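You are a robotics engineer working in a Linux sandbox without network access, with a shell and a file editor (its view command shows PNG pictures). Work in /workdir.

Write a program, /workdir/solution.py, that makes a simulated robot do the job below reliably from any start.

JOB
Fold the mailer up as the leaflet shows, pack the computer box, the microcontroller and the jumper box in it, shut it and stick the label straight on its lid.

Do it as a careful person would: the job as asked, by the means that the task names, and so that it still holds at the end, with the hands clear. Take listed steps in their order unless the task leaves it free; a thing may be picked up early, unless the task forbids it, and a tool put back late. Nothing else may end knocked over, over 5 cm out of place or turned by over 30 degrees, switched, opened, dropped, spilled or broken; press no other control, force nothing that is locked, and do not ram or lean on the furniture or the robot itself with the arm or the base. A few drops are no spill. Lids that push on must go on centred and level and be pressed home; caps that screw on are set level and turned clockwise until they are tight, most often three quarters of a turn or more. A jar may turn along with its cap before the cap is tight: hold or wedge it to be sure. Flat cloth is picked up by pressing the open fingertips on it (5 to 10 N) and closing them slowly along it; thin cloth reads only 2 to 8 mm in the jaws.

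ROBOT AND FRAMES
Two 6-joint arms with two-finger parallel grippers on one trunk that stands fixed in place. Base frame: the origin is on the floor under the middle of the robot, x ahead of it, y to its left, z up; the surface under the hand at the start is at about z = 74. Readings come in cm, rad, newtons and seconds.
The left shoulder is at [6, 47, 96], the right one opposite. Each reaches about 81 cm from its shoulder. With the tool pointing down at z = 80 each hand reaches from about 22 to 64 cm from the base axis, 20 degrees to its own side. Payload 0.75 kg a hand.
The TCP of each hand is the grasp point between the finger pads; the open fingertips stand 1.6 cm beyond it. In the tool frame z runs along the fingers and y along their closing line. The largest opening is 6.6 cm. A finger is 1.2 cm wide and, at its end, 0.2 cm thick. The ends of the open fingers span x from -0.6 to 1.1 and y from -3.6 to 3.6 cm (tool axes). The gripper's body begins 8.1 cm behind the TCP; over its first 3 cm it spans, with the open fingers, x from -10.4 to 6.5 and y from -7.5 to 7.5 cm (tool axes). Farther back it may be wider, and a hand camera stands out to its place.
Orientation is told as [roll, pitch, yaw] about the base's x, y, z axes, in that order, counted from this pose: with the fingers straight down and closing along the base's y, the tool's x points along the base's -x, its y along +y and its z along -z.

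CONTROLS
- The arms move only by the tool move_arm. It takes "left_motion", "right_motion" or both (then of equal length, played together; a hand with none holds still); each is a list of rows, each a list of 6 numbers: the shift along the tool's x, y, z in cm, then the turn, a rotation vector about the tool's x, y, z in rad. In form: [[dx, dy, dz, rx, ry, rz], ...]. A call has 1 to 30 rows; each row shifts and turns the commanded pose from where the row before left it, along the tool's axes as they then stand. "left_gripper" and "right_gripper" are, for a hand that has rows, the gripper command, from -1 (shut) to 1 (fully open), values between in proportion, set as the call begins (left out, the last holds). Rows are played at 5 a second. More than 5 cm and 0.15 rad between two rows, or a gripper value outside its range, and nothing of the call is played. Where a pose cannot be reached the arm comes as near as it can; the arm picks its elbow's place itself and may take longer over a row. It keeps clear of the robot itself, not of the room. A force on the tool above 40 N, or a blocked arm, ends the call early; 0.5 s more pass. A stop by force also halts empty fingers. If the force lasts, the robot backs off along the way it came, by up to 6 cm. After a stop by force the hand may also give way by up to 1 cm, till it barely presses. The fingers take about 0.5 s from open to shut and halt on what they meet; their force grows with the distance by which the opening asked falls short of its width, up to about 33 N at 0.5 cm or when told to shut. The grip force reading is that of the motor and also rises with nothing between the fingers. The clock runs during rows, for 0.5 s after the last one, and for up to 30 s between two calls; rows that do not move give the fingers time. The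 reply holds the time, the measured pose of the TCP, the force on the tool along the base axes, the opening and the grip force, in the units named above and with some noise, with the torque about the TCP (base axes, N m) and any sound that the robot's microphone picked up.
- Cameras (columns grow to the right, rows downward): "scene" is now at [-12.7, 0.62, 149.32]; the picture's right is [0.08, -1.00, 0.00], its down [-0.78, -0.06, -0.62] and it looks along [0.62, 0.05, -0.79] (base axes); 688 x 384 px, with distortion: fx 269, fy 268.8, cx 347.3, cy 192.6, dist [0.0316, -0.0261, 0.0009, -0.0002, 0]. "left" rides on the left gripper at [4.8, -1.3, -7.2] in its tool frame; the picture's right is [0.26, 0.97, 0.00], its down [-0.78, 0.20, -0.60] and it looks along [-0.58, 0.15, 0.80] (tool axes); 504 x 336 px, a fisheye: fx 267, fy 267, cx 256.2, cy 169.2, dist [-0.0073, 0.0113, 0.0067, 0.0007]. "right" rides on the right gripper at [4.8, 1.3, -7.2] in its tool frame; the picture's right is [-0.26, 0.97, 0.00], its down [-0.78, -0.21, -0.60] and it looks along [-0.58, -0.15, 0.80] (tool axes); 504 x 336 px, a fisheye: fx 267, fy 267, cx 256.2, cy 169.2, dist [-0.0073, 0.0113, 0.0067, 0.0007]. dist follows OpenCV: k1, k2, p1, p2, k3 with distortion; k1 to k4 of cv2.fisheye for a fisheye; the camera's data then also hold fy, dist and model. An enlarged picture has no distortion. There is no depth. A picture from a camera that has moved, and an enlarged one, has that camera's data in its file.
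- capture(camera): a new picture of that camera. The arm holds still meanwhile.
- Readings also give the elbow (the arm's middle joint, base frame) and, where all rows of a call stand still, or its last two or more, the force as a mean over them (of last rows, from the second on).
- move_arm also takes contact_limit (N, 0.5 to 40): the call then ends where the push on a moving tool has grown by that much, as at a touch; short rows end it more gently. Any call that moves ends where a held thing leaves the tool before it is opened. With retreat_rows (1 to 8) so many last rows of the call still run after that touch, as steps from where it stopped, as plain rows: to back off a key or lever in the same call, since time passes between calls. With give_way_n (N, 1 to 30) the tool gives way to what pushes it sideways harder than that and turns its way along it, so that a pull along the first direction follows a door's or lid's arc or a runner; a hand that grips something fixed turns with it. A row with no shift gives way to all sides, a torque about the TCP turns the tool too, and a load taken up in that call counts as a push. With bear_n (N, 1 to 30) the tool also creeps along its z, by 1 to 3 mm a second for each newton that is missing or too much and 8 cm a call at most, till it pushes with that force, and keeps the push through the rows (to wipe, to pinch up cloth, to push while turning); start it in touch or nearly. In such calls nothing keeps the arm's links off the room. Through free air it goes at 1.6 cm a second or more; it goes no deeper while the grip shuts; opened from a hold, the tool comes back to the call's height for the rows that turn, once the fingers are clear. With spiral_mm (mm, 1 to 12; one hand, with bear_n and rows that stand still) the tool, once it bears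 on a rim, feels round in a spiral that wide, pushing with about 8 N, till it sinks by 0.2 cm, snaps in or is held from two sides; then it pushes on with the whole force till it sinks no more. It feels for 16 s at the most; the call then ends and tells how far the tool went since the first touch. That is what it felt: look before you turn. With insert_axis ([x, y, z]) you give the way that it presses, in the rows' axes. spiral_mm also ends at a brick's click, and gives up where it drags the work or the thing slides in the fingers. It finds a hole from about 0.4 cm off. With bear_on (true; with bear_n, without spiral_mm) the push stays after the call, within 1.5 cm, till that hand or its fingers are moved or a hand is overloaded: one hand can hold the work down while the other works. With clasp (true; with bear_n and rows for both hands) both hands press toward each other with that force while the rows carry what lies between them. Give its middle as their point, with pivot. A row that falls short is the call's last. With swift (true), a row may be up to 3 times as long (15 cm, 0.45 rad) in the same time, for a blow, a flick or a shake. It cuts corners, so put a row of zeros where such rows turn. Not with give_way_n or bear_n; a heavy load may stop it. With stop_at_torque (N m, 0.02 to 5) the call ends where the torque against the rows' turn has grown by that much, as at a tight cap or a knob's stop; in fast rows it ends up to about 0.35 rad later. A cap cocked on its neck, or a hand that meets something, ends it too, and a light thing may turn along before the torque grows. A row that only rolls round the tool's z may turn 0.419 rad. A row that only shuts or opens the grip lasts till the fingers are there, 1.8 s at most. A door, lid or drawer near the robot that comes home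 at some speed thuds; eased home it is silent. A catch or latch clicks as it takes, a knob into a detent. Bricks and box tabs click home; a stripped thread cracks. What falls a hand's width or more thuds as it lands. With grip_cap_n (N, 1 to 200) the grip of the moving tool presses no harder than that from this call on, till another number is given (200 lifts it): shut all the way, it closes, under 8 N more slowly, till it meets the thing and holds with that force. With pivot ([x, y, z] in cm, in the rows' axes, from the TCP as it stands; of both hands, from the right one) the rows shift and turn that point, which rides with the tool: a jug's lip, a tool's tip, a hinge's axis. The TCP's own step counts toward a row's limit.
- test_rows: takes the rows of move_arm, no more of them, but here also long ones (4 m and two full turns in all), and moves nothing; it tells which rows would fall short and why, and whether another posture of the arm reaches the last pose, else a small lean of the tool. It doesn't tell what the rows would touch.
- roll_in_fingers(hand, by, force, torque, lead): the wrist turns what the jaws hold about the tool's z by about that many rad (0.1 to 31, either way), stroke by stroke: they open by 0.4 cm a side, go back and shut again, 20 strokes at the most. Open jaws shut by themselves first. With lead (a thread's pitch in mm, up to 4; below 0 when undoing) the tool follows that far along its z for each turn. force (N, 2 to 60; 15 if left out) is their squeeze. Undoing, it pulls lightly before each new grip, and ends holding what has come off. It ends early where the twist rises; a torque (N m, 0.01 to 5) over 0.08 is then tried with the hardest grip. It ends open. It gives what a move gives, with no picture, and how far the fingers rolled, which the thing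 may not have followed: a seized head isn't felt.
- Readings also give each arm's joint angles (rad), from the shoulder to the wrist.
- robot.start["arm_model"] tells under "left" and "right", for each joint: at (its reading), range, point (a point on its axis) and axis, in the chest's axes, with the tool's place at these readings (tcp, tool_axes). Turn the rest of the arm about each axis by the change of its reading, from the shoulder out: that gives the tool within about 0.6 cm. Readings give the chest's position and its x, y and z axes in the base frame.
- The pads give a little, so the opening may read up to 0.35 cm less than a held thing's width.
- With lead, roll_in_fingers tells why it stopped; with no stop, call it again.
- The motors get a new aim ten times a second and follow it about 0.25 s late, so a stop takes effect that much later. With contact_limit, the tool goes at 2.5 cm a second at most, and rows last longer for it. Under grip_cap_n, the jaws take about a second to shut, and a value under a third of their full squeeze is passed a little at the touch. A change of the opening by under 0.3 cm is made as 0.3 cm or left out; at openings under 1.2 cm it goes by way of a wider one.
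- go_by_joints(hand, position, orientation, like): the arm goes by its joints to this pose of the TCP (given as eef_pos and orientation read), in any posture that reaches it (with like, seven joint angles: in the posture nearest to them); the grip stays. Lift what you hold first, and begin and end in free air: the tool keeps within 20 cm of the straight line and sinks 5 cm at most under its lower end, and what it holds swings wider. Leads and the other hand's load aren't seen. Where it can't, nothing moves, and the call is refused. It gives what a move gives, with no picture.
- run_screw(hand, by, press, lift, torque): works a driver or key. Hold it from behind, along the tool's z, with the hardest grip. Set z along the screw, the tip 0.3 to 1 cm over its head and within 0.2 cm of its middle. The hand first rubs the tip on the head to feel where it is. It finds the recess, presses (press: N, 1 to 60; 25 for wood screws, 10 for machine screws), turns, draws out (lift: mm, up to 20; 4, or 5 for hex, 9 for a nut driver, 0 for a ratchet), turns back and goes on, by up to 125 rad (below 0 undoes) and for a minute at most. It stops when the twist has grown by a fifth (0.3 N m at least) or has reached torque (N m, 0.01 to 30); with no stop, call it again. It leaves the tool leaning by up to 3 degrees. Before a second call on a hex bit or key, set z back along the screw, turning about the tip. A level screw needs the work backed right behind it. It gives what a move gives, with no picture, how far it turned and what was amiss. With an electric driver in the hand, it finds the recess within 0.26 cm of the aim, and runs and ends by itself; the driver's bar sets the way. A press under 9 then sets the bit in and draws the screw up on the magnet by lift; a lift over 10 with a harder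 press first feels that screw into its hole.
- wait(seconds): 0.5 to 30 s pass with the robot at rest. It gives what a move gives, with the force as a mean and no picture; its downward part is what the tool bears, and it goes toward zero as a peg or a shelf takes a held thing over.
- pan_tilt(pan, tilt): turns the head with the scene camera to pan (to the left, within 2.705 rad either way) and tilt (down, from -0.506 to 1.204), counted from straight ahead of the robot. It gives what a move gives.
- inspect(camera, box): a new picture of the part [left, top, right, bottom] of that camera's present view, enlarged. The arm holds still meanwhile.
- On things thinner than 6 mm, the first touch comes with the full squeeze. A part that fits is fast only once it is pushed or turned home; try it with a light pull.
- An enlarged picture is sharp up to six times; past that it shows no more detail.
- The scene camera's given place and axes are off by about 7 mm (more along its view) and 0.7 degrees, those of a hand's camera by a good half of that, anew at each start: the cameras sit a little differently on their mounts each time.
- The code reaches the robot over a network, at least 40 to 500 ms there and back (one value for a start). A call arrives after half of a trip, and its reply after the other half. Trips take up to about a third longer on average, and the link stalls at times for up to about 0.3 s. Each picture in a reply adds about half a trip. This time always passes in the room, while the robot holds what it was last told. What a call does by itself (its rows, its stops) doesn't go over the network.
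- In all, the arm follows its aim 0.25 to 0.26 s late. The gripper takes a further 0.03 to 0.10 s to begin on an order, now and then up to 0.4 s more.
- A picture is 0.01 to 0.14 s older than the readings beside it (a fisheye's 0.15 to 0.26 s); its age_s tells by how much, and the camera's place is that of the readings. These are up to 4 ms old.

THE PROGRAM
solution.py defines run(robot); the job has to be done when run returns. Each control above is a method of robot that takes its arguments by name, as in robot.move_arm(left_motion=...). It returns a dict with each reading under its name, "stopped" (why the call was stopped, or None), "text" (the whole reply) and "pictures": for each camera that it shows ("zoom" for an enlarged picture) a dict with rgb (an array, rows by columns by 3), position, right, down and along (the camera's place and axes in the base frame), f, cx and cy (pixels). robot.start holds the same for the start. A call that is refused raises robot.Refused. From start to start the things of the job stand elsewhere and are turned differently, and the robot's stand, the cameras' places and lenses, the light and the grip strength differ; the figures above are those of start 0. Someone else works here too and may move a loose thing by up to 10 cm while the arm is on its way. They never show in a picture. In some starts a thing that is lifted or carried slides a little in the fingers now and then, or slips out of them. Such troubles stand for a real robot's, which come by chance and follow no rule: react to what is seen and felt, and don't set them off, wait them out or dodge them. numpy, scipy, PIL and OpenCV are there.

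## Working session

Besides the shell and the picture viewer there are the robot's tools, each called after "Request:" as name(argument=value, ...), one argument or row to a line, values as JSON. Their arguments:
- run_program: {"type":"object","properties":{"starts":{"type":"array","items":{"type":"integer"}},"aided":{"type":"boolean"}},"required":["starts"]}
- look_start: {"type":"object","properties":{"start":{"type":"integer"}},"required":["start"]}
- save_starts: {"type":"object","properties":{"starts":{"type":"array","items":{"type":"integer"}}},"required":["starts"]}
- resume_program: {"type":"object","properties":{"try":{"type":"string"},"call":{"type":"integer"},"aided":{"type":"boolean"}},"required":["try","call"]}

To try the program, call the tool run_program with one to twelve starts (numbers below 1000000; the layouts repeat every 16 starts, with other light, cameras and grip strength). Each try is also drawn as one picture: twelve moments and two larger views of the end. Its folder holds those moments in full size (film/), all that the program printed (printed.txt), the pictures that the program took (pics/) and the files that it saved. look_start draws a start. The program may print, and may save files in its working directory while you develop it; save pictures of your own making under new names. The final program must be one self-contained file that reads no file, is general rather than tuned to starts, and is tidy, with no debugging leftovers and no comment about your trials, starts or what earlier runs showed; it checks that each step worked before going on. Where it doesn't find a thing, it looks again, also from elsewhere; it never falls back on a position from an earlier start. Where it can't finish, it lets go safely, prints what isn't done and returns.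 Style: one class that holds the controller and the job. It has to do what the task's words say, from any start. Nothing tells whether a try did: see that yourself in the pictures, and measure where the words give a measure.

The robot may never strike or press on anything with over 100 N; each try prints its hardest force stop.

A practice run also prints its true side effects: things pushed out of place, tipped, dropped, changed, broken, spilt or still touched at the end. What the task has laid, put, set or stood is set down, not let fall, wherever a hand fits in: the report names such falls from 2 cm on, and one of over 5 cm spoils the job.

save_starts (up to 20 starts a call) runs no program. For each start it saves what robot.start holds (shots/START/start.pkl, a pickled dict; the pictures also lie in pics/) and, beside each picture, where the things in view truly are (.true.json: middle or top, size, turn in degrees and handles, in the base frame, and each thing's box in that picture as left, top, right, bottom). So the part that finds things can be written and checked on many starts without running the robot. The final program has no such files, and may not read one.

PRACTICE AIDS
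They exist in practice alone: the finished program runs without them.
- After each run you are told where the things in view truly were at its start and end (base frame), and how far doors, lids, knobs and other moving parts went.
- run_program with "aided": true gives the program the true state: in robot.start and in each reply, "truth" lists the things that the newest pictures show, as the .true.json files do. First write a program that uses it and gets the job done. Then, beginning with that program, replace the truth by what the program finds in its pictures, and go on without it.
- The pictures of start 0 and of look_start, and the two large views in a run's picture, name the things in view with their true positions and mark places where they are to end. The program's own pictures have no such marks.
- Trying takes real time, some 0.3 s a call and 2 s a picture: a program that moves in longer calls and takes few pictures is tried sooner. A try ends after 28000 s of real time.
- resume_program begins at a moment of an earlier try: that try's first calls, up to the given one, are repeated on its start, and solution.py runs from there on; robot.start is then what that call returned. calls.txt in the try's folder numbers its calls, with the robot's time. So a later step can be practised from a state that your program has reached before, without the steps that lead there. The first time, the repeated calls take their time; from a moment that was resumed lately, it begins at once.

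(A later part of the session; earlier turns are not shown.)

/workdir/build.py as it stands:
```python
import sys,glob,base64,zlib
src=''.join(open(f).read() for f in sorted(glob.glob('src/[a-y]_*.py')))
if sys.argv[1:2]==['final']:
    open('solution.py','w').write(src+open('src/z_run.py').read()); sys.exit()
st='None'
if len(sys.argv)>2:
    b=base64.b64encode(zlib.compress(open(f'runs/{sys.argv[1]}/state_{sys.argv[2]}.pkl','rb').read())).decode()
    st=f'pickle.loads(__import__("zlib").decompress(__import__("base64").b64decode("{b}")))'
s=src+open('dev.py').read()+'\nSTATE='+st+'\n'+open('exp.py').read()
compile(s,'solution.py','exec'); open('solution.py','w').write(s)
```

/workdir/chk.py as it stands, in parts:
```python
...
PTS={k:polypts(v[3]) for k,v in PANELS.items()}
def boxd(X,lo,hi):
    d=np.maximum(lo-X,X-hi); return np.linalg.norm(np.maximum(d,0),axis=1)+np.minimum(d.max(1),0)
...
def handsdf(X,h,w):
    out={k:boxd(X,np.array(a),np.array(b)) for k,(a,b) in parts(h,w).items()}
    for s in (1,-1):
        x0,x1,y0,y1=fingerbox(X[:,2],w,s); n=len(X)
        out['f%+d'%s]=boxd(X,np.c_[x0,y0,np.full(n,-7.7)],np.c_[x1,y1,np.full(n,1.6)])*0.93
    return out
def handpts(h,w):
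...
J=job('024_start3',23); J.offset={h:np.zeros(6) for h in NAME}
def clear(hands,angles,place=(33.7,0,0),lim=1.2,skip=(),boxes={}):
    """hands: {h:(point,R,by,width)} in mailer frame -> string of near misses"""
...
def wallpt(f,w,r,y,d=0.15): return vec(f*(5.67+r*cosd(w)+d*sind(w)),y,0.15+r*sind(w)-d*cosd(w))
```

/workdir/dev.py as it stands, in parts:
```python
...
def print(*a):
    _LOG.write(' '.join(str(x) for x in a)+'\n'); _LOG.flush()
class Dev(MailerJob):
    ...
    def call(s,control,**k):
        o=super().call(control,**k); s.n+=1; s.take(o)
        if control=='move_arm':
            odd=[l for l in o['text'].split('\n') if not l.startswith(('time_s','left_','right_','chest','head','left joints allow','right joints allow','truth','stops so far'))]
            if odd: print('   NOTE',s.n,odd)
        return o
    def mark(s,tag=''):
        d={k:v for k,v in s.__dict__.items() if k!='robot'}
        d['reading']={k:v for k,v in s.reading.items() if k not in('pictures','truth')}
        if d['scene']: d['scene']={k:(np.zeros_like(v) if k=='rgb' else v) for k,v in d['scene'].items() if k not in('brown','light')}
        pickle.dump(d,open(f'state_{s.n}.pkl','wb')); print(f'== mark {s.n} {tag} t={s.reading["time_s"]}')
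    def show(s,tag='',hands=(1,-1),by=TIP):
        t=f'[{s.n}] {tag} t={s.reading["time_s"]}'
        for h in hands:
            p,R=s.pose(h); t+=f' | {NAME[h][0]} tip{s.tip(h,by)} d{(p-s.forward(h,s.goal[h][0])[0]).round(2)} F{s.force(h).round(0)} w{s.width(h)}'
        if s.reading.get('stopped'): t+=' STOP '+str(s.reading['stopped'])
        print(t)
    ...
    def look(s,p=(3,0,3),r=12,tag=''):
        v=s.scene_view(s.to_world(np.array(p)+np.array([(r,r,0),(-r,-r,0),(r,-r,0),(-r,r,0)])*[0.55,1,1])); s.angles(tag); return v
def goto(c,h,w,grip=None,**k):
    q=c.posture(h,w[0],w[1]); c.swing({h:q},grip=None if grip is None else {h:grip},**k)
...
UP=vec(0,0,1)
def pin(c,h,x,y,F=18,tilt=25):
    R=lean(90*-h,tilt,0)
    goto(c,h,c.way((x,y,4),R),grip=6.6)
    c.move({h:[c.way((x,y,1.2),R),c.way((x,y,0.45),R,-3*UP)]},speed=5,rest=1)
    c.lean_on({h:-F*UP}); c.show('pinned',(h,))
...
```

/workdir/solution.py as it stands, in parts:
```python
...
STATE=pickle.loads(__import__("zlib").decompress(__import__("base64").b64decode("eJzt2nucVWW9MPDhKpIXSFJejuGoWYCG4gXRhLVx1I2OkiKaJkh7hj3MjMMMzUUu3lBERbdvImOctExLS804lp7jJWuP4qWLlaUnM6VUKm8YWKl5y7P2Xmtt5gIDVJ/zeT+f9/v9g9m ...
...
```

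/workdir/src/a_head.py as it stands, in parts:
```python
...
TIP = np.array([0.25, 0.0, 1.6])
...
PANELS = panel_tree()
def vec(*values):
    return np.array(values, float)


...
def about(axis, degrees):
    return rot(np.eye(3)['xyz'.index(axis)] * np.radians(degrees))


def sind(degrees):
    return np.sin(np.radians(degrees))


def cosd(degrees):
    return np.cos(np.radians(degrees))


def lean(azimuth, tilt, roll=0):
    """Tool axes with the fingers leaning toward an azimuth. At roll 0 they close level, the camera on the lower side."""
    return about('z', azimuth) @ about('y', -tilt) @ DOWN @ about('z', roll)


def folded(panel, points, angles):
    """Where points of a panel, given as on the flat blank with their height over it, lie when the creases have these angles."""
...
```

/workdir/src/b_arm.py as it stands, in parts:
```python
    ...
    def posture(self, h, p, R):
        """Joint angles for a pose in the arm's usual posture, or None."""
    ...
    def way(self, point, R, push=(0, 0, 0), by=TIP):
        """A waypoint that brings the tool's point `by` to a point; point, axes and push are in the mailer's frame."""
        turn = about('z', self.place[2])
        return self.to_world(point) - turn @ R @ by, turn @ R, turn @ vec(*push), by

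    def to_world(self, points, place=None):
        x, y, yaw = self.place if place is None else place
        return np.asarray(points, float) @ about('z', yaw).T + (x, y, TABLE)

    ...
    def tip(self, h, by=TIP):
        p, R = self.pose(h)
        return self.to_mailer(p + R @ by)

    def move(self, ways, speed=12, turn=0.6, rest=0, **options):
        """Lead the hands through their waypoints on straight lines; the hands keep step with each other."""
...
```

```bash
cd /workdir && cat src/c_see.py src/d_survey.py load.py t1.py
```

```text
    # ---- pictures ----

    @staticmethod
    def camera(picture):
        return dict(rgb=picture['rgb'], position=vec(*picture['position']), fisheye=picture.get('model') == 'fisheye',
                    axes=np.c_[picture['right'], picture['down'], picture['along']], dist=list(picture.get('dist', [0] * 5)),
                    focus=vec(picture['f'], picture.get('fy', picture['f'])), centre=vec(picture['cx'], picture['cy']))

    def corrected(self, h, q, cam, offset, mount):
        """A hand's camera, moved from where it is read to where the joint offsets and its mount truly put it."""
        (p, R, _, _), (p2, R2, _, _) = self.forward(h, q), self.forward(h, q + offset)
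        cam = shifted(cam, np.r_[R @ mount[:3], R @ mount[3:]])
        return shifted(cam, np.r_[p2 - p, rotvec(R2 @ R.T)], p)

    def hand_view(self, h):
        cam = self.camera(self.call('capture', camera=NAME[h])['pictures'][NAME[h]])
        return self.corrected(h, self.joints(h) - self.offset[h], cam, self.offset[h], self.mount[h])

    def aim_head(self, pan, tilt):
        self.call('pan_tilt', pan=pan, tilt=tilt)
        self.scene = self.camera(self.call('capture', camera='scene')['pictures']['scene'])

    def scene_view(self, points):
        """An enlarged scene picture that holds all these points."""
        pixels, size = project(self.scene, points), vec(*self.scene['rgb'].shape[1::-1])
        half = size / 2 * np.clip((np.ptp(pixels, axis=0) / size).max(), 1 / 6, 1)
        middle = np.clip((pixels.min(0) + pixels.max(0)) / 2, half, size - half)
        box = [int(v) for v in np.r_[middle - half, middle + half]]
        return shifted(self.camera(self.call('inspect', camera='scene', box=box)['pictures']['zoom']), self.scene_error)

    @staticmethod
    def brownness(cam):
        """How much redder than blue each pixel is, and how bright."""
        if 'brown' not in cam:
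            rgb = cv2.GaussianBlur(cam['rgb'].astype(np.float32), (0, 0), 0.8)
            cam['light'] = rgb.sum(2)
            cam['brown'] = (rgb[..., 0] - rgb[..., 2]) / (cam['light'] + 30)
        return cam['brown'], cam['light']

    @staticmethod
    def outline_samples(step=0.6):
        """Points along the flat blank's outline and the outward normals there."""
        points, normals = [], []
        for a, b in zip(OUTLINE, OUTLINE[1:]):
            length, along = np.linalg.norm(b - a), unit(b - a + 1e-9)
            for d in np.linspace(0.4, length - 0.4, max(0, int((length - 0.4) / step))):
                points.append((*(a + along * d), CARD))
                normals.append((-along[1], along[0], 0))
        return np.array(points), np.array(normals)

    def match_outline(self, cam, place, reach):
        """Find where the card ends beside each point of the blank's outline: (points, pixels, pixel normals)."""
        brown, light = self.brownness(cam)
        points, normals = self.outline_samples()
        normals = normals @ about('z', place[2]).T
        points[((cam['position'] - self.to_world(points, place)) * normals).sum(1) > 0, 2] = 0
        world = self.to_world(points, place)
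        pixels = project(cam, world)
        across = (project(cam, world + 0.1 * np.cross(normals, [0, 0, 1])) - pixels)[:, ::-1] * [-1, 1]
        across /= np.linalg.norm(across, axis=1)[:, None] + 1e-9
        across *= np.sign(((project(cam, world + 0.1 * normals) - pixels) * across).sum(1))[:, None]
        steps = np.arange(-reach - 3, reach + 3.1, 0.5)
        line = pixels[:, None] + across[:, None] * steps[:, None]
        b, lit = sample(brown, line), sample(light, line) > 0.3 * np.percentile(light, 75)
        drop = (b[:, :-8] + b[:, 2:-6] - b[:, 6:-2] - b[:, 8:]) / 2 * lit[:, 8:] * lit[:, :-8]
        best = drop.argmax(1)
        good = (drop.max(1) > 0.04) & (best > 0) & (best < drop.shape[1] - 1)
        good &= (pixels > 4).all(1) & (pixels < vec(*brown.shape[::-1]) - 4).all(1)
        return points[good], (pixels + across * steps[best + 4][:, None])[good], across[good]

    def outline_misses(self, cam, place, matches):
        points, pixels, across = matches
        return ((project(cam, self.to_world(points, place)) - pixels) * across).sum(1)

    def search_blank(self, cam):
        """The flat blank's rough place, from its shape in a top view of the table."""
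        x, y = np.meshgrid(np.arange(0, 85, 0.5), np.arange(-55, 55, 0.5), indexing='ij')
        brown, light = (sample(image, project(cam, np.c_[x.ravel(), y.ravel(), np.full(x.size, TABLE)])).reshape(x.shape)
                        for image in self.brownness(cam))
        lit = light > 0.5 * np.percentile(light, 70)
        grey, card = np.percentile(brown[lit & (np.abs(y) < 30) & (x < 60)], [20, 80])
        vote = (np.clip(2 * (brown - grey) / (card - grey) - 1, -1, 1) * lit).astype(np.float32)
        best = (0, None)
        for yaw in range(-45, 46, 3):
            corners = OUTLINE @ about('z', yaw)[:2, :2].T * 2 + (48, 60)
            inside = cv2.fillPoly(np.zeros((116, 120), np.float32), [corners[:, ::-1].round().astype(np.int32)], 1)
            shape = 2 * inside - cv2.dilate(inside, np.ones((9, 9)))
            score = cv2.matchTemplate(vote, shape, cv2.TM_CCORR) / np.abs(shape).sum()
            i, j = np.unravel_index(score.argmax(), score.shape)
            if score[i, j] > best[0]:
                best = score[i, j], vec(x[i + 48, 0], y[0, j + 60], yaw)
        return best[1] if best[0] > 0.4 else None

    def fit_blank(self, cam, place):
        """The flat blank's exact place near a rough one, or None."""
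        for reach in (14, 7, 3, 3):
            matches = self.match_outline(cam, place, reach)
            if len(matches[0]) < 40:
                return None
            fit = least_squares(lambda p: self.outline_misses(cam, p, matches), place, loss='cauchy', f_scale=reach / 3)
            place = fit.x
        return place if (np.abs(fit.fun) < 2).sum() > 70 else None

    def fit_camera(self, cam):
        """Outline matches in a picture from a camera whose pose is known only to some degrees."""
        self.brownness(cam)
        turns = np.radians(np.mgrid[-9:10:3, -9:10:3, -9:10:3].reshape(3, -1).T)
        points, normals = self.outline_samples(1.5)
        inner, outer = (self.to_world(points + side * normals) for side in (-0.9, 0.9))

        def contrast(turn):
            moved = shifted(cam, np.r_[0, 0, 0, turn])
            a, b = project(moved, inner), project(moved, outer)
            lit = np.minimum(sample(cam['light'], a), sample(cam['light'], b)) > 0.3 * bright
            return (np.clip(sample(cam['brown'], a) - sample(cam['brown'], b), -0.1, 0.1) * lit).sum()

        bright, tries = np.percentile(cam['light'], 75), []
        for turn in sorted(turns, key=contrast)[-3:]:
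            change = np.r_[0, 0, 0, turn]
            for reach in (20, 10, 5, 3):
                matches = self.match_outline(shifted(cam, change), self.place, reach)
                fit = least_squares(lambda c: np.r_[self.outline_misses(shifted(cam, c), self.place, matches), c[:3] / 2, c[3:] * 7],
                                    change, loss='cauchy', f_scale=max(0.7, reach / 5), x_scale=[1, 1, 1, .03, .03, .03], max_nfev=8)
                change = fit.x
            tries.append(tuple(part[np.abs(fit.fun[:-6]) < 2] for part in matches))
        return max(tries, key=lambda matches: len(matches[0]))

    def solve_calibration(self, scene, shots):
        """Fit joint offsets, camera mounts and the blank's place to all pictures. Returns the share of points that fit."""
        spread = np.r_[[0.04] * 6, [0.3] * 3, [0.006] * 3]
        spread = np.r_[spread, spread, [0.5] * 3, [0.008] * 3, 3, 3, 5]
        start = np.r_[np.zeros(30), self.place]

        def cameras(z):
            arm = {LEFT: z[:12], RIGHT: z[12:24]}
            return [shifted(scene, z[24:30])] + [self.corrected(h, q, cam, arm[h][:6], arm[h][6:]) for h, q, cam in shots]

        def misses(z):
            parts = [self.outline_misses(cam, z[30:], found) for cam, found in zip(cameras(z), matches)]
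            return np.concatenate(parts + [2 * (z - start) / spread])

        matches = [self.match_outline(scene, self.place, 4)] + [self.fit_camera(cam) for _, _, cam in shots]
        z = least_squares(misses, start, loss='soft_l1', f_scale=3, x_scale=spread, max_nfev=12).x
        matches = [self.match_outline(cam, z[30:], 5) for cam in cameras(z)]
        fit = least_squares(misses, z, loss='soft_l1', x_scale=spread, max_nfev=8)
        z = fit.x
        for h, part in ((LEFT, z[:12]), (RIGHT, z[12:24])):
            self.goal[h] = self.goal[h][0] + part[:6] - self.offset[h], self.goal[h][1]
            self.offset[h], self.mount[h] = part[:6], part[6:]
        self.scene_error, self.place = z[24:30], z[30:]
        return min((np.abs(self.outline_misses(cam, self.place, found)) < 2.5).sum() / max(len(found[0]), 70)
                   for cam, found in zip(cameras(z), matches))

    # ---- getting to know the scene ----

    def blank_view(self, place):
        corners = [(x, y, 0) for x in (-14, 31) for y in (-25, 25)]
        return self.scene_view(self.to_world(corners, place))

    def find_blank(self):
        """The flat blank's place and an enlarged picture of it."""
        for pan, tilt in ((0, 0.9), (0.25, 0.8), (-0.25, 1.0)):
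            self.aim_head(pan, tilt)
            rough = self.search_blank(shifted(self.scene, self.scene_error))
            if rough is not None:
                view = self.blank_view(rough)
                place = self.fit_blank(view, rough)
                if place is not None:
                    return place, view
        raise Setback('the flat mailer was not found')

    def calibrate(self):
        """Look at the flat blank from several postures and work out where hands and cameras truly are."""
        views = [((0, 13, 14), 0, 0, 0), ((0, 18, 12), -95, 45, -90), ((2, 18, 12), -95, 45, 0), ((4, 14, 14), -90, 15, 90),
                 ((2, 15, 13), -60, 25, 0), ((2, 15, 14), -15, 30, 0)]
        for _ in range(3):
            for h in NAME:
                self.jump(h, vec(30, 30 * h, 100), DOWN)
            self.scene_error = np.zeros(6)
            self.place, scene = self.find_blank()
            middle, shots = vec(max(self.place[0], 32), np.clip(self.place[1], -8, 8), TABLE), []
            for point, azimuth, tilt, roll in views:
                axes = {h: lean(azimuth * h, tilt, roll * h) for h in NAME}
                targets = {h: self.posture(h, middle + vec(1, h, 1) * point - axes[h] @ TIP, axes[h]) for h in NAME}
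                targets = {h: q for h, q in targets.items() if q is not None}
                self.swing(targets, rest=1)
                for h in targets:
                    picture = self.call('capture', camera=NAME[h])['pictures'][NAME[h]]
                    shots.append((h, self.joints(h) - self.offset[h], self.camera(picture)))
            if self.solve_calibration(scene, shots) > 0.7:
                return
        raise Setback('the hands could not be calibrated on the blank')
import glob,re,ast,pickle,time,sys,types,json
exec(''.join(open(f).read() for f in sorted(glob.glob('/workdir/src/[a-y]_*.py'))))
np.set_printoptions(precision=2,suppress=True,linewidth=200)
def loadpic(f):
    c=json.load(open(f.replace('.png','.json'))); c['rgb']=cv2.imread(f)[:,:,::-1].copy(); return c
def job(run,n):
    J=MailerJob.__new__(MailerJob); J.__dict__.update(pickle.load(open(f'/workdir/runs/{run}/state_{n}.pkl','rb'))); return J
from chk import *
def Rw(w,e,a): return about('y',-w)@about('z',-a)@lean(-90,90-e,-90)
sk=('base',('wall',1),('ear',1,1),'lid',('wing',1))
for a,r in ((35,4.6),(42,4.4)):
  for w,wd in ((65,6.6),(65,0.3),(100,0.3),(130,0.3),(140,0.3)):
    A={('wall',1):w}
    by=vec(0.35,wd/2,1.5)
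    print(a,w,wd,clear({1:(wallpt(1,w,r,6.7),Rw(w,0,a),by,wd),-1:((-2,-4,0.3),lean(80,30,0),TIP,6.6)} if w<70 else {1:(wallpt(1,w,r,6.7),Rw(w,0,a),by,wd)},A,skip=sk,lim=1.5))
for x,y in ((27,8),(30,-12),(36,6),(28,12.4)):
  print(x,y,[clear({1:(wallpt(1,w,4.4,6.7),Rw(w,0,40),vec(0.35,0.15,1.5),0.3)},{('wall',1):w},place=(x,y,0),skip=sk,lim=0.3) for w in (65,135)])
```

View /workdir/start0/pics/000_scene.png

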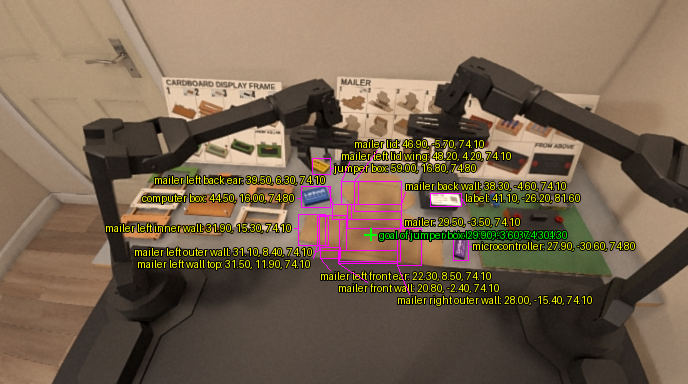

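```bash
cd /workdir && ls runs | tail -8; cat runs/029_start9/log.txt | cut -c1-300 | tail -30; ls tmp | head -50; cat top.py
```

```text
024_start9
025_start9
026_start2
026_start21
026_start9
027_start9
028_start9
029_start9
[33] in t=44.2 | l tip[10.81 10.38  0.46] d[ 0.07  0.18 -0.15] F[-5.  3.  2.] w6.59
   [34]  mailer [32.8, 7.9, 74.1] -9.0 0 {'Lback ear': 29.7}
[35] ear w 20 t=45.9 | l tip[10.31 10.42  1.84] d[-0.02  0.2  -0.33] F[ 6. -2. -6.] w6.59
   [36]  mailer [32.8, 8.0, 74.1] -9.0 0 {'back': 6.9, 'Lback ear': 44.9}
[37] ear w 35 t=47.4 | l tip[ 9.69 10.55  3.21] d[ 0.06  0.33 -0.11] F[ 6. -2. -5.] w6.59
   [38]  mailer [32.8, 8.0, 74.1] -9.0 0 {'back': 3.4, 'Lback ear': 63.1}
[39] ear w 50 t=48.8 | l tip[ 8.81 10.55  4.29] d[0.13 0.32 0.04] F[ 6. -2. -4.] w6.59
   [40]  mailer [32.8, 8.0, 74.1] -9.0 0 {'back': 2.4, 'Lback ear': 69.6}
[41] down t=51.1 | l tip[10.72 10.37  0.75] d[ 0.05  0.17 -0.01] F[-6.  2.  3.] w6.59
   [42]  mailer [32.8, 8.0, 74.1] -9.0 0 {'Lback ear': 34.8}
[43] under t=53.0 | l tip[11.15  9.12  0.05] d[ 0.75  1.69 -0.73] F[-4.  8.  2.] w6.59
   [44]  mailer [32.8, 8.0, 74.1] -9.0 0 {'back': 3.0, 'Lback ear': 38.5}
== mark 44  t=53.0
[45] w 30 t=54.6 | l tip[10.76  8.86  1.6 ] d[ 0.8   1.41 -0.85] F[ 9.  1. -9.] w6.59
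   [46]  mailer [32.8, 8.0, 74.1] -9.0 0 {'back': 21.4, 'Lback ear': 40.4}
[47] w 50 t=56.5 | l tip[9.93 8.93 3.1 ] d[ 1.04  1.44 -0.77] F[  9.   1. -10.] w6.59
   [48]  mailer [32.8, 8.0, 74.1] -9.0 0 {'back': 42.9, 'Lback ear': 40.4}
[49] w 70 t=58.1 | l tip[8.5  8.83 4.29] d[ 1.04  1.33 -0.56] F[ 8.  0. -8.] w6.59
   [50]  mailer [32.8, 8.0, 74.1] -9.0 0 {'back': 64.3, 'Lback ear': 39.6}
[51] w 50 t=59.8 | l tip[9.72 8.83 3.51] d[ 0.79  1.38 -0.36] F[-4.  8.  1.] w6.59
   [52]  mailer [32.8, 8.0, 74.1] -9.0 0 {'back': 47.4, 'Lback ear': 38.9}
[53] w 30 t=61.7 | l tip[10.63  8.6   2.21] d[ 0.6   1.2  -0.23] F[-4.  5.  2.] w6.59
   [54]  mailer [32.8, 8.0, 74.1] -9.0 0 {'back': 31.8, 'Lback ear': 34.2}
== mark 54  t=61.7
a.png
a1.png
a2.png
b.png
err.pkl
import sys; from lib0 import *
def topview(c,z=74,x0=10,x1=72,y0=-45,y1=45,s=4.4):
    X,Y=np.meshgrid(np.arange(x1,x0,-1/s),np.arange(y1,y0,-1/s),indexing='ij')
    U=project(c,np.c_[X.ravel(),Y.ravel(),np.full(X.size,z)]).reshape(*X.shape,2).astype(np.float32)
    return cv2.remap(c['rgb'],U[...,0],U[...,1],cv2.INTER_CUBIC)
if __name__=='__main__':
    ims=[]
    for i in range(16):
        c=loadpic(f'shots/{i}/pics/000_scene.png'); im=topview(c)[:,:,::-1].copy()
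        im=np.clip(im*(110/im.mean()),0,255).astype(np.uint8)
        t=json.load(open(f'shots/{i}/pics/000_scene.true.json')); t=t['things'] if isinstance(t,dict) else t
        T={a['name']:a for a in t}; m=T['mailer']; o=V(*m['centre']); Q=Rz(m['yaw']+90)
        print(i,'mailer',o[:2],m['yaw']+90,*[(k[:5],(Q.T@(V(*T[k]['centre'])-o))[:2].round(1).tolist(),int((T[k]['yaw']-m['yaw']-90+90)%180-90)) for k in('computer box','microcontroller','jumper box','label') if k in T])
        cv2.putText(im,str(i),(3,16),0,0.6,(0,255,0),2); ims.append(im)
    cv2.imwrite('tmp/a.png',np.vstack([np.hstack(ims[i:i+4]) for i in range(0,16,4)]))
```

```bash
cd /workdir && cat > t2.py <<'E'
from chk import *
def Rw(f,h,psi,e,a): return about('y',-f*psi)@about('x',h*e)@about('z',-f*h*a)@lean(-90*h,90,-90*h)
for f,h in ((1,1),(1,-1),(-1,1)):
  print('---',f,h)
  sk=('base',('ear',f,h),('outer',-h),('top',-h),('inner',-h))
  if f>0: path=((0,0,38,0,4),(30,25,34,8,4),(55,52,22,22,4),(80,80,0,38,4),(80,80,0,38,0.3),(110,110,0,38,0.3),(135,135,0,38,0.3),(140,140,0,38,0.3))
  else: path=((0,0,40,-15,4),(30,20,38,-5,4),(55,48,28,20,4),(80,80,0,45,4),(80,80,0,45,0.3),(110,110,0,45,0.3),(135,135,0,45,0.3),(135,135,0,55,0.3))
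  for w,psi,e,a,wd in path:
    A={('wall',f):w,('ear',f,h):e}
    if f<0: A['wall',1]=80
    by=vec(0.35,h*wd/2,1.5)
    print(w,wd,clear({h:(wallpt(f,w,5.1,8.8*h)+(0,0,0.2*(w==0)),Rw(f,h,psi,e,a),by,wd),-h:((0,-15*h,0.3),lean(90*h,40,0),TIP,6.6)},A,skip=sk,lim=1.8))
E
python3 t2.py
```

```text
--- 1 1
0 4 l[1.4 0.8 -0.7] f+1/(wall,1):0.1 f+1/(wing,1):1.0 f+1/lid:1.0 rail/table:1.5 | r[1.6 0.6 -2.4]  | hands 20.5 f-1/f-1
30 4 l[1.7 0.7 -1.3] f+1/(wall,1):0.1 f+1/(wing,1):0.7 f+1/lid:1.0 | r[1.6 0.6 -2.4]  | hands 20.6 f-1/f-1
55 4 l[1.7 0.8 -1.7] f+1/(wall,1):0.1 f+1/(wing,1):0.2 f+1/lid:1.0 | r[1.6 0.6 -2.4]  | hands 21.1 f-1/f-1
80 4 l[1.4 0.8 -2.1] f+1/(wall,1):-0.0 f+1/(wing,1):0.1 rail/(wing,1):0.7 f+1/lid:0.9 | r[1.6 0.6 -2.4]  | hands 22.1 f-1/f-1
80 0.3 l[1.4 0.8 -2.0] f-1/(wall,1):-0.0 f+1/(wall,1):-0.0 f-1/(wing,1):0.1 f+1/(wing,1):0.1 rail/(wing,1):0.7 f-1/lid:0.9 f+1/lid:0.9 | r[1.6 0.6 -2.4]  | hands 22.1 f-1/f-1
110 0.3 l UNREACHABLE:-9.0 f-1/(wall,1):-0.0 f+1/(wall,1):-0.0 f-1/(wing,1):0.1 f+1/(wing,1):0.1 rail/(wing,1):0.7 f+1/lid:0.9 f-1/lid:0.9 | r[1.6 0.6 -2.4] f-1/(ear,1,-1):1.7 | hands 21.9 f-1/f-1
135 0.3 l[2.9 0.9 2.3] f+1/(wall,1):-0.0 f-1/(wall,1):-0.0 f+1/(wing,1):0.1 f-1/(wing,1):0.1 rail/(wing,1):0.7 f+1/lid:0.9 f-1/lid:0.9 rail/table:1.5 rail/(inner,1):1.6 cam/table:2.3 | r[1.6 0.6 -2.4] f-1/(ear,1,-1):1.3 | hands 21.7 f-1/f-1
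140 0.3 l[2.9 1.0 2.2] f-1/(wall,1):-0.0 f+1/(wall,1):-0.0 f+1/(wing,1):0.1 f-1/(wing,1):0.1 rail/table:0.4 rail/(wing,1):0.7 rail/(inner,1):0.9 f+1/lid:0.9 f-1/lid:0.9 rail/(top,1):1.3 cam/(inner,1):1.5 cam/table:1.8 | r[1.6 0.6 -2.4] f-1/(ear,1,-1):1.2 | hands 21.7 f-1/f-1
--- 1 -1
0 4 r[1.5 0.8 -0.7] f-1/(wall,1):0.1 f-1/(wing,-1):1.0 f-1/lid:1.0 rail/table:1.5 | l[1.6 0.6 -2.4]  | hands 20.5 f+1/f+1
30 4 r[1.7 0.7 -1.3] f-1/(wall,1):0.1 f-1/(wing,-1):0.7 f-1/lid:1.0 | l[1.6 0.6 -2.4]  | hands 20.6 f+1/f+1
55 4 r[1.7 0.8 -1.7] f-1/(wall,1):0.1 f-1/(wing,-1):0.2 f-1/lid:1.0 | l[1.6 0.6 -2.4]  | hands 21.1 f+1/f+1
80 4 r[1.4 0.8 -2.1] f-1/(wall,1):-0.0 f-1/(wing,-1):0.1 rail/(wing,-1):0.7 f-1/lid:0.9 | l[1.6 0.6 -2.4]  | hands 22.1 f+1/f+1
80 0.3 r[1.4 0.8 -2.0] f+1/(wall,1):-0.0 f-1/(wall,1):-0.0 f+1/(wing,-1):0.1 f-1/(wing,-1):0.1 rail/(wing,-1):0.7 f+1/lid:0.9 f-1/lid:0.9 | l[1.6 0.6 -2.4]  | hands 22.1 f+1/f+1
110 0.3 r UNREACHABLE:-9.0 f+1/(wall,1):-0.0 f-1/(wall,1):-0.0 f+1/(wing,-1):0.1 f-1/(wing,-1):0.1 rail/(wing,-1):0.7 f+1/lid:0.9 f-1/lid:0.9 | l[1.6 0.6 -2.4] f+1/(ear,1,1):1.7 | hands 21.9 f+1/f+1
135 0.3 r[2.9 0.9 2.3] f-1/(wall,1):-0.0 f+1/(wall,1):-0.0 f-1/(wing,-1):0.1 f+1/(wing,-1):0.1 rail/(wing,-1):0.7 f-1/lid:0.9 f+1/lid:0.9 rail/table:1.5 rail/(inner,-1):1.6 cam/table:2.3 | l[1.6 0.6 -2.4] f+1/(ear,1,1):1.3 | hands 21.7 f+1/f+1
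140 0.3 r[2.9 1.0 2.2] f+1/(wall,1):-0.0 f-1/(wall,1):-0.0 f-1/(wing,-1):0.1 f+1/(wing,-1):0.1 rail/table:0.4 rail/(wing,-1):0.7 rail/(inner,-1):0.9 f+1/lid:0.9 f-1/lid:0.9 rail/(top,-1):1.3 cam/(inner,-1):1.5 cam/table:1.8 | l[1.6 0.6 -2.4] f+1/(ear,1,1):1.2 | hands 21.7 f+1/f+1
--- -1 1
0 4 l[1.7 0.8 -0.9] f+1/(wall,-1):0.0 rail/(inner,1):0.8 rail/table:1.0 f+1/(outer,1):1.4 f+1/(top,1):1.4 f+1/(inner,1):1.6 cam/DECK:1.6 | r[1.6 0.6 -2.4]  | hands 20.3 f-1/f+1
30 4 l[1.7 0.9 -0.6] f+1/(wall,-1):0.1 rail/table:2.1 | r[1.6 0.6 -2.4]  | hands 20.4 f-1/f+1
55 4 l[1.9 0.8 -0.4] f+1/(wall,-1):0.1 | r[1.6 0.6 -2.4]  | hands 20.8 f-1/f+1
80 4 l[2.1 0.5 0.3] f+1/(wall,-1):0.0 | r[1.6 0.6 -2.4]  | hands 22.0 f-1/f+1
80 0.3 l[2.3 0.5 0.2] f-1/(wall,-1):0.0 f+1/(wall,-1):0.0 rail/DECK:0.9 | r[1.6 0.6 -2.4]  | hands 22.1 f-1/f+1
110 0.3 l[1.4 0.8 1.2] f-1/(wall,-1):0.0 f+1/(wall,-1):0.0 | r[1.6 0.6 -2.4] f+1/(ear,-1,-1):1.7 | hands 21.8 f-1/f+1
135 0.3 l[1.2 1.2 1.6] cam/(wing,1):-0.6 f+1/(wall,-1):0.0 f-1/(wall,-1):0.0 rail/(ear,1,1):0.9 rail/(inner,1):1.2 rail/table:1.2 f-1/(ear,1,1):1.5 d405/table:2.3 | r[1.6 0.6 -2.4] f+1/(ear,-1,-1):1.3 | hands 21.7 f-1/f+1
135 0.3 l[1.0 1.2 1.8] cam/(wing,1):-0.6 f+1/(wall,-1):-0.0 f-1/(wall,-1):-0.0 rail/(ear,1,1):0.8 f-1/(wing,1):1.0 cam/lid:1.1 f-1/(ear,1,1):1.2 body/(wing,1):1.2 rail/(wing,1):1.7 rail/table:2.3 | r[1.6 0.6 -2.4] f+1/(ear,-1,-1):1.3 | hands 21.6 f-1/f+1
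```

```bash
cd /workdir && cat > t3.py <<'E'
from chk import *
import itertools,sys
def Rw(f,h,psi,e,a): return about('y',-f*psi)@about('x',h*e)@about('z',-f*h*a)@lean(-90*h,90,-90*h)
def score(f,h,w,psi,e,a,wd,other,place=(33.7,0,0)):
    J.place=vec(*place)
    R=Rw(f,h,psi,e,a); by=vec(0.35,h*wd/2,1.5); pt=wallpt(f,w,5.0,8.8*h); p=pt-R@by
    hp={k:v@R.T+p for k,v in handpts(h,wd).items()}
    n=vec(-f*sind(w),0,cosd(w))
    F=hp['f%+d'%h][6:54]-pt; ear=np.degrees(np.arctan2(F@n,np.abs(F[:,1])+0.3)).max()
    U=hp['f%+d'%-h][:54]-pt; rr=U@vec(f*cosd(w),0,sind(w))+5; U=U[(rr<6.3)&(np.abs(U[:,1]+8.8*h)<13.7)]
    A={('wall',f):w,('ear',f,h):max(ear,0),('wall',-f):other}
    d={}
    for k in PANELS:
        X=(folded(k,PTS[k],A)-p)@R
        for part,v in handsdf(X,h,wd).items():
            if part=='f%+d'%h and k in(('wall',f),('ear',f,h),'base'): continue
            m=v.min()-0.15+(0.7 if part[0]=='f' and k==('wing',h) else 0)
            d[part,k]=m
    for part,X in hp.items():
        if part[0]!='f': d[part,'table']=X[:,2].min()-1.2
        d[part,'deck']=boxd(J.to_world(X),vec(-50,-60,77.2),vec(17.8,60,83.2)).min()-0.5
    wp=J.way(pt,R,by=by); q=J.posture(h,wp[0],wp[1])
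    if q is None: return -9,ear,None,None
    k=min(d,key=d.get); return d[k],ear,k,q[3:]
f=int(sys.argv[1])
for w in (60,90,115,138):
    res=[]
    for psi in (0,25,50,70,90):
      for e in (-30,-15,0,15,30):
        for a in (0,15,30,45):
          for wd in (3,6.6):
            s=score(f,1,w,psi,e,a,wd,80 if f<0 else 0)
            if s[3] is not None and abs(s[3][0])<2.6 and abs(s[3][2])<2.7 and s[1]<(40 if w<80 else 25 if w<100 else 8): res.append((round(s[0],1),psi,e,a,wd,round(s[1]),s[2],s[3].round(1)))
    res.sort(key=lambda r:-r[0]); print('w',w)
    for r in res[:7]: print('  ',*r)
E
(time python3 t3.py 1 > tmp/o1.txt) 2>&1 | grep real & python3 t3.py -1 > tmp/o2.txt; wait; cat tmp/o1.txt; echo; cat tmp/o2.txt
```

```text
real	0m6.971s
w 60
   1.4 0 15 0 6.6 36 ('f+1', 'lid') [ 1.8  1.1 -1. ]
   1.2 25 15 15 6.6 22 ('f+1', 'lid') [ 1.6  1.1 -1.3]
   1.2 25 30 0 3 36 ('f+1', 'lid') [ 2.1  0.8 -1.6]
   1.2 25 30 0 6.6 36 ('f+1', 'lid') [ 2.1  0.8 -1.6]
   1.2 25 30 15 3 30 ('f+1', 'lid') [ 1.5  0.8 -1.1]
   1.2 25 30 15 6.6 30 ('f+1', 'lid') [ 1.5  0.8 -1.1]
   1.1 50 15 15 3 13 ('f+1', 'lid') [ 1.9  1.  -1.9]
w 90
   1.2 50 0 15 6.6 15 ('f+1', 'lid') [ 1.7  1.3 -2. ]
   1.2 50 15 15 6.6 23 ('f+1', 'lid') [ 1.9  1.  -2. ]
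   1.1 50 -15 30 6.6 -2 ('f+1', 'lid') [ 1.3  1.4 -1.8]
   1.1 50 0 30 6.6 7 ('f+1', 'lid') [ 1.4  1.2 -1.7]
   1.1 50 15 15 3 23 ('f-1', ('wing', 1)) [ 1.9  1.  -2. ]
   1.1 70 0 15 3 7 ('f+1', 'lid') [ 1.8  1.2 -2.3]
   1.1 70 0 15 6.6 7 ('f+1', 'lid') [ 1.9  1.2 -2.4]
w 115
   1.4 0 30 45 6.6 0 ('f+1', 'lid') [ 1.1  1.6 -0.3]
   1.1 70 -30 30 6.6 -9 ('f+1', 'lid') [ 1.2  1.4 -2.1]
   1.1 70 -15 30 6.6 -1 ('f+1', 'lid') [ 1.4  1.2 -2.1]
   1.1 90 0 30 6.6 3 ('f+1', 'lid') [ 1.9  0.8 -2.7]
   1.0 70 -30 45 6.6 -18 ('f+1', 'lid') [ 1.   1.3 -2. ]
   1.0 70 0 30 6.6 8 ('f-1', ('wing', 1)) [ 1.6  1.  -2.2]
   1.0 90 -30 30 6.6 -18 ('f+1', 'lid') [ 1.2  1.2 -2.4]
w 138
   1.4 25 15 45 6.6 5 ('f+1', 'lid') [ 1.1  1.3 -0.9]
   1.4 25 30 45 6.6 0 ('f+1', 'lid') [ 1.   1.2 -0.6]
   1.3 0 30 30 6.6 8 ('f+1', 'lid') [ 1.2  1.3 -0.5]
   1.1 90 -30 30 6.6 -7 ('f+1', 'lid') [ 1.3  1.1 -2.5]
   1.1 90 -15 30 6.6 1 ('f+1', 'lid') [ 1.6  1.  -2.6]
   1.0 90 -30 45 6.6 -17 ('f-1', ('wing', 1)) [ 1.1  0.9 -2.3]
   0.9 25 15 45 3 5 ('f-1', 'lid') [ 1.1  1.3 -0.9]

w 60
   4.0 70 30 45 6.6 35 ('rail', 'deck') [1.3 0.5 0.6]
   3.4 25 30 15 6.6 31 ('f+1', 'deck') [ 2.2  0.7 -0.8]
   3.1 50 30 30 6.6 24 ('rail', 'deck') [ 1.9  0.6 -0.2]
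   2.5 25 30 0 6.6 37 ('rail', 'table') [ 1.8  1.  -0.6]
   2.5 70 30 30 6.6 32 ('rail', ('wing', 1)) [1.5 0.8 0.3]
   2.4 50 30 15 6.6 27 ('d405', 'table') [ 1.7  0.9 -0.2]
   2.3 70 15 45 6.6 24 ('rail', 'deck') [1.9 0.4 0.2]
w 90
   4.0 50 30 45 6.6 18 ('rail', 'deck') [1.8 0.2 0. ]
   3.6 50 15 30 6.6 16 ('rail', 'deck') [ 2.3  0.7 -0.5]
   3.3 70 0 45 6.6 -1 ('rail', 'deck') [ 2.4  0.5 -0.1]
   3.3 70 15 45 6.6 10 ('rail', ('wing', 1)) [1.7 0.4 0.4]
   3.0 90 -15 45 6.6 -8 ('rail', 'deck') [2.2 0.4 0.5]
   2.9 90 0 45 6.6 -2 ('rail', ('wing', 1)) [1.7 0.6 0.8]
   2.5 90 0 45 3 -2 ('f-1', ('wall', -1)) [1.8 0.5 0.7]
w 115
   3.5 70 0 45 6.6 0 ('f-1', ('ear', 1, 1)) [ 2.3  0.5 -0. ]
   3.1 90 -15 45 6.6 -12 ('f-1', ('ear', 1, 1)) [2.1 0.4 0.6]
   2.1 90 0 45 3 -1 ('f-1', ('wall', -1)) [1.7 0.6 0.8]
   1.7 70 0 45 3 0 ('f-1', ('wall', -1)) [ 2.5  0.5 -0.1]
   1.7 90 -15 45 3 -12 ('f-1', ('ear', -1, 1)) [2.2 0.4 0.5]
   1.2 90 0 45 6.6 -1 ('rail', ('wing', 1)) [1.6 0.6 0.8]
   -0.0 90 -15 30 3 -7 ('d405', 'table') [2.5 0.8 0.2]
w 138
   2.7 50 15 45 6.6 3 ('f+1', ('outer', 1)) [ 2.6  0.4 -0.6]
   2.2 50 30 45 6.6 3 ('rail', ('wing', 1)) [1.7 0.3 0.1]
   1.8 70 0 45 6.6 1 ('f-1', ('ear', 1, 1)) [ 2.3  0.5 -0. ]
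   1.5 70 0 45 3 1 ('f-1', ('wall', -1)) [ 2.4  0.5 -0.1]
   1.4 90 -15 45 3 -8 ('f-1', ('ear', -1, 1)) [2.2 0.4 0.5]
   1.3 70 15 45 3 6 ('f-1', ('wall', -1)) [1.7 0.5 0.3]
   1.3 90 -15 45 6.6 -8 ('f-1', ('ear', 1, 1)) [2.1 0.5 0.6]
```

```bash
cd /workdir && cat >> dev.py <<'E'
def truth_place(c,p=(3,0,3),r=20,tag=''):
    c.look(p,r,tag); m=c.T['mailer']; c.place=vec(*m['centre'][:2],m['yaw']+90)
def Rw(f,h,psi,e,a): return about('y',-f*psi)@about('x',h*e)@about('z',-f*h*a)@lean(-90*h,90,-90*h)
def wallpt(f,w,r,y,d=0.15): return vec(f*(5.67+r*cosd(w)+d*sind(w)),y,0.15+r*sind(w)-d*cosd(w))
E
cat > exp.py <<'E'
def prise2(c,h,x,edge,L,top=40,F=6):
    n=vec(0,h,0); E=vec(x,edge*h,0); by=vec(0.35,3.45*h,1.5); R=lean(-90*h,14,-90*h)
    c.move({h:[c.way(E+0.9*n+0.5*UP,R,by=by),c.way(E+0.9*n,R,(0,0,-4),by)]},speed=5,rest=1)
    z=c.tip(h,by)[2]
    W=lambda d,a,F=0,Fz=0: c.way(E-L*n+(L+d)*(cosd(a)*n+sind(a)*UP)+z*UP,R,-F*(cosd(a)*n+sind(a)*UP)-Fz*UP,by)
    c.move({h:[W(0,0,F,f) for f in (6,5,4,3,2,1,0)]+[W(0,t,F) for t in np.linspace(0,top,11)[1:]]+[W(0,top,F),W(2,top)]},speed=4)
    return z
def raise_wall(c,f,h,z):
    by=vec(0.35,3.45*h,1.5)
    K={1:[(0,0,38,0),(60,25,15,15),(90,50,0,30),(115,70,-15,30),(140,90,-25,30)],-1:[(0,0,40,-15),(60,35,30,15),(90,55,15,35),(140,65,0,42)]}[f]
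    K=np.array(K,float); RR=lambda w: Rw(f,h,*[np.interp(w,K[:,0],K[:,i]) for i in (1,2,3)])
    W=lambda y,zz,F=0: c.way((f*10.7,y*h,z+zz),RR(0),(0,-F*h,0),by)
    c.move({h:[W(15.2,2.5)]},speed=12)
    c.move({h:[W(14.4,0.55),W(10.2,0.55),W(8.9,0.35),W(8.9,0.35,4)]},speed=5,rest=1); c.show('jam',(h,),by); c.look((3*f,0,2),20)
    def A(w,back=False):
        F=np.interp(w,[0,20,60,140],[0.5,2,3,6])*(not back); G=np.interp(w,[70,110],[4,1])*(not back)
        return c.way(wallpt(f,w,5.0,8.8*h)+z*UP,RR(w),F*vec(-f*sind(w),0,cosd(w))-vec(0,G*h,0),by)
    for ws in ((10,20,30,40,50,60),(70,80,90),(100,115),(127,138)):
        c.move({h:[A(w) for w in ws]},speed=4,rest=1); c.show(f'w{ws[-1]}',(h,),by); c.look((3*f,0,4),20)
    c.call('wait',seconds=10); c.look((3*f,0,4),20)
    c.move({h:[A(w,True) for w in (125,110,95,80,65)]},speed=6)
    c.move({h:[c.way(wallpt(f,65,5,16*h)+2*UP,RR(65),by=by)]},speed=10); truth_place(c,tag='done')
def run(robot):
    c=Dev(robot,STATE); h=1
    pin(c,-h,0,-14*h,tilt=40); truth_place(c)
    for f in (1,-1):
        by=vec(0.35,3.45*h,1.5)
        if f<0: c.move({h:[c.way((0,20*h,10),lean(-90*h,30,-90*h),by=by)]})
        goto(c,h,c.way((f*8.3,15.5*h,3),lean(-90*h,14,-90*h),by=by),grip=6.6)
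        z=prise2(c,h,f*8.3,13.65,5.15); truth_place(c,tag='prised'); c.mark()
        raise_wall(c,f,h,z); c.mark()
E
python3 build.py 024_start3 23
```

```text
(no output)
```

Request:
resume_program(
  try="024_start3",
  call=23,
  aided=true,
)

```text
start 3: the program ran to its end; ended at 104 s after 45 calls; force stops 1, the hardest at 40 N; side effects: parcel right side is still touched; picture: runs/030_start3/film.png
truly, at the start (base frame, cm): mailer middle [34.5, -0.3, 74.1], turned -94.0 degrees; computer box middle [49.2, 21.6, 74.8], turned -86.0 degrees; mailer inside top [34.9, -0.3, 74.3], turned -94.0 degrees; microcontroller middle [29.3, -25.9, 74.8], turned 1.0 degrees; jumper box middle [62.8, 24.2, 74.8], turned -38.0 degrees; label middle [47.9, -23.3, 81.6], turned -80.0 degrees; mailer left wall top middle [35.7, 15.2, 74.1], turned to 0.0 degrees (shut 90.0, open 0.0); mailer left outer wall middle [35.4, 11.7, 74.1], turned to -0.0 degrees (shut 90.0, open 0.0); mailer left inner wall middle [35.9, 18.6, 74.1], turned to 0.0 degrees (shut 90.0, open 0.0); mailer left back ear middle [44.0, 10.0, 74.1], turned to 0.0 degrees (shut 90.0, open 0.0); mailer left front ear middle [26.7, 11.4, 74.1], turned to -0.0 degrees (shut 90.0, open 0.0); mailer right inner wall middle [33.1, -19.1, 74.1], turned to 0.0 degrees (shut 90.0, open 0.0); mailer right wall top middle [33.4, -15.7, 74.1], turned to 0.0 degrees (shut 90.0, open 0.0); mailer right outer wall middle [33.6, -12.2, 74.1], turned to -0.0 degrees (shut 90.0, open 0.0); mailer left lid wing middle [52.7, 8.4, 74.1], turned to 0.0 degrees (shut 90.0, open 0.0); mailer back wall middle [43.3, -0.9, 74.1], turned to -0.0 degrees (shut 90.0, open 0.0)
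truly, at the end (base frame, cm): mailer middle [35.8, -1.1, 74.2], turned -95.0 degrees; computer box middle [49.2, 21.6, 74.8], turned -86.0 degrees; mailer inside top [36.2, -1.1, 74.3], turned -95.0 degrees; microcontroller middle [29.3, -25.9, 74.8], turned 1.0 degrees; jumper box middle [62.8, 24.2, 74.8], turned -38.0 degrees; label middle [47.9, -23.3, 81.6], turned -80.0 degrees; mailer right wall top middle [34.5, -16.5, 74.2], turned to 0.9 degrees (shut 90.0, open 0.0); mailer right outer wall middle [34.8, -13.0, 74.1], turned to -0.0 degrees (shut 90.0, open 0.0); mailer right inner wall middle [34.2, -19.9, 74.2], turned to -0.0 degrees (shut 90.0, open 0.0); mailer right front ear middle [26.2, -11.3, 74.2], turned to 1.1 degrees (shut 90.0, open 0.0); mailer right back ear middle [43.5, -12.8, 74.2], turned to 1.1 degrees (shut 90.0, open 0.0); mailer left front ear middle [28.1, 10.6, 74.7], turned to 13.1 degrees (shut 90.0, open 0.0); mailer left wall top middle [37.1, 14.4, 74.2], turned to -0.0 degrees (shut 90.0, open 0.0); mailer left inner wall middle [37.4, 17.8, 74.2], turned to -0.0 degrees (shut 90.0, open 0.0); mailer left outer wall middle [36.8, 10.9, 74.2], turned to 0.0 degrees (shut 90.0, open 0.0); mailer front wall middle [27.1, -0.3, 74.2], turned to -0.0 degrees (shut 90.0, open 0.0)
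truly, parts that move: mailer left wall top turns from 90 (shut) to 0 (open) degrees: 0 at the start, -0.1 to 0 on the way, -0 at the end; mailer left outer wall turns from 90 (shut) to 0 (open) degrees: -0 at the start, -0 to 0.1 on the way, 0 at the end; mailer left inner wall turns from 90 (shut) to 0 (open) degrees: 0 at the start, -0.1 to 0 on the way, -0 at the end; mailer left back ear turns from 90 (shut) to 0 (open) degrees: 0 at the start, 0 to 0.1 on the way, 0.1 at the end; mailer left front ear turns from 90 (shut) to 0 (open) degrees: -0 at the start, -0 to 13.1 on the way, 13.1 at the end; mailer right inner wall turns from 90 (shut) to 0 (open) degrees: 0 at the start, 0 to 0 on the way, -0 at the end; mailer right wall top turns from 90 (shut) to 0 (open) degrees: 0 at the start, 0 to 0.9 on the way, 0.9 at the end; mailer right outer wall turns from 90 (shut) to 0 (open) degrees: -0 at the start, -0.1 to -0 on the way, -0 at the end
```

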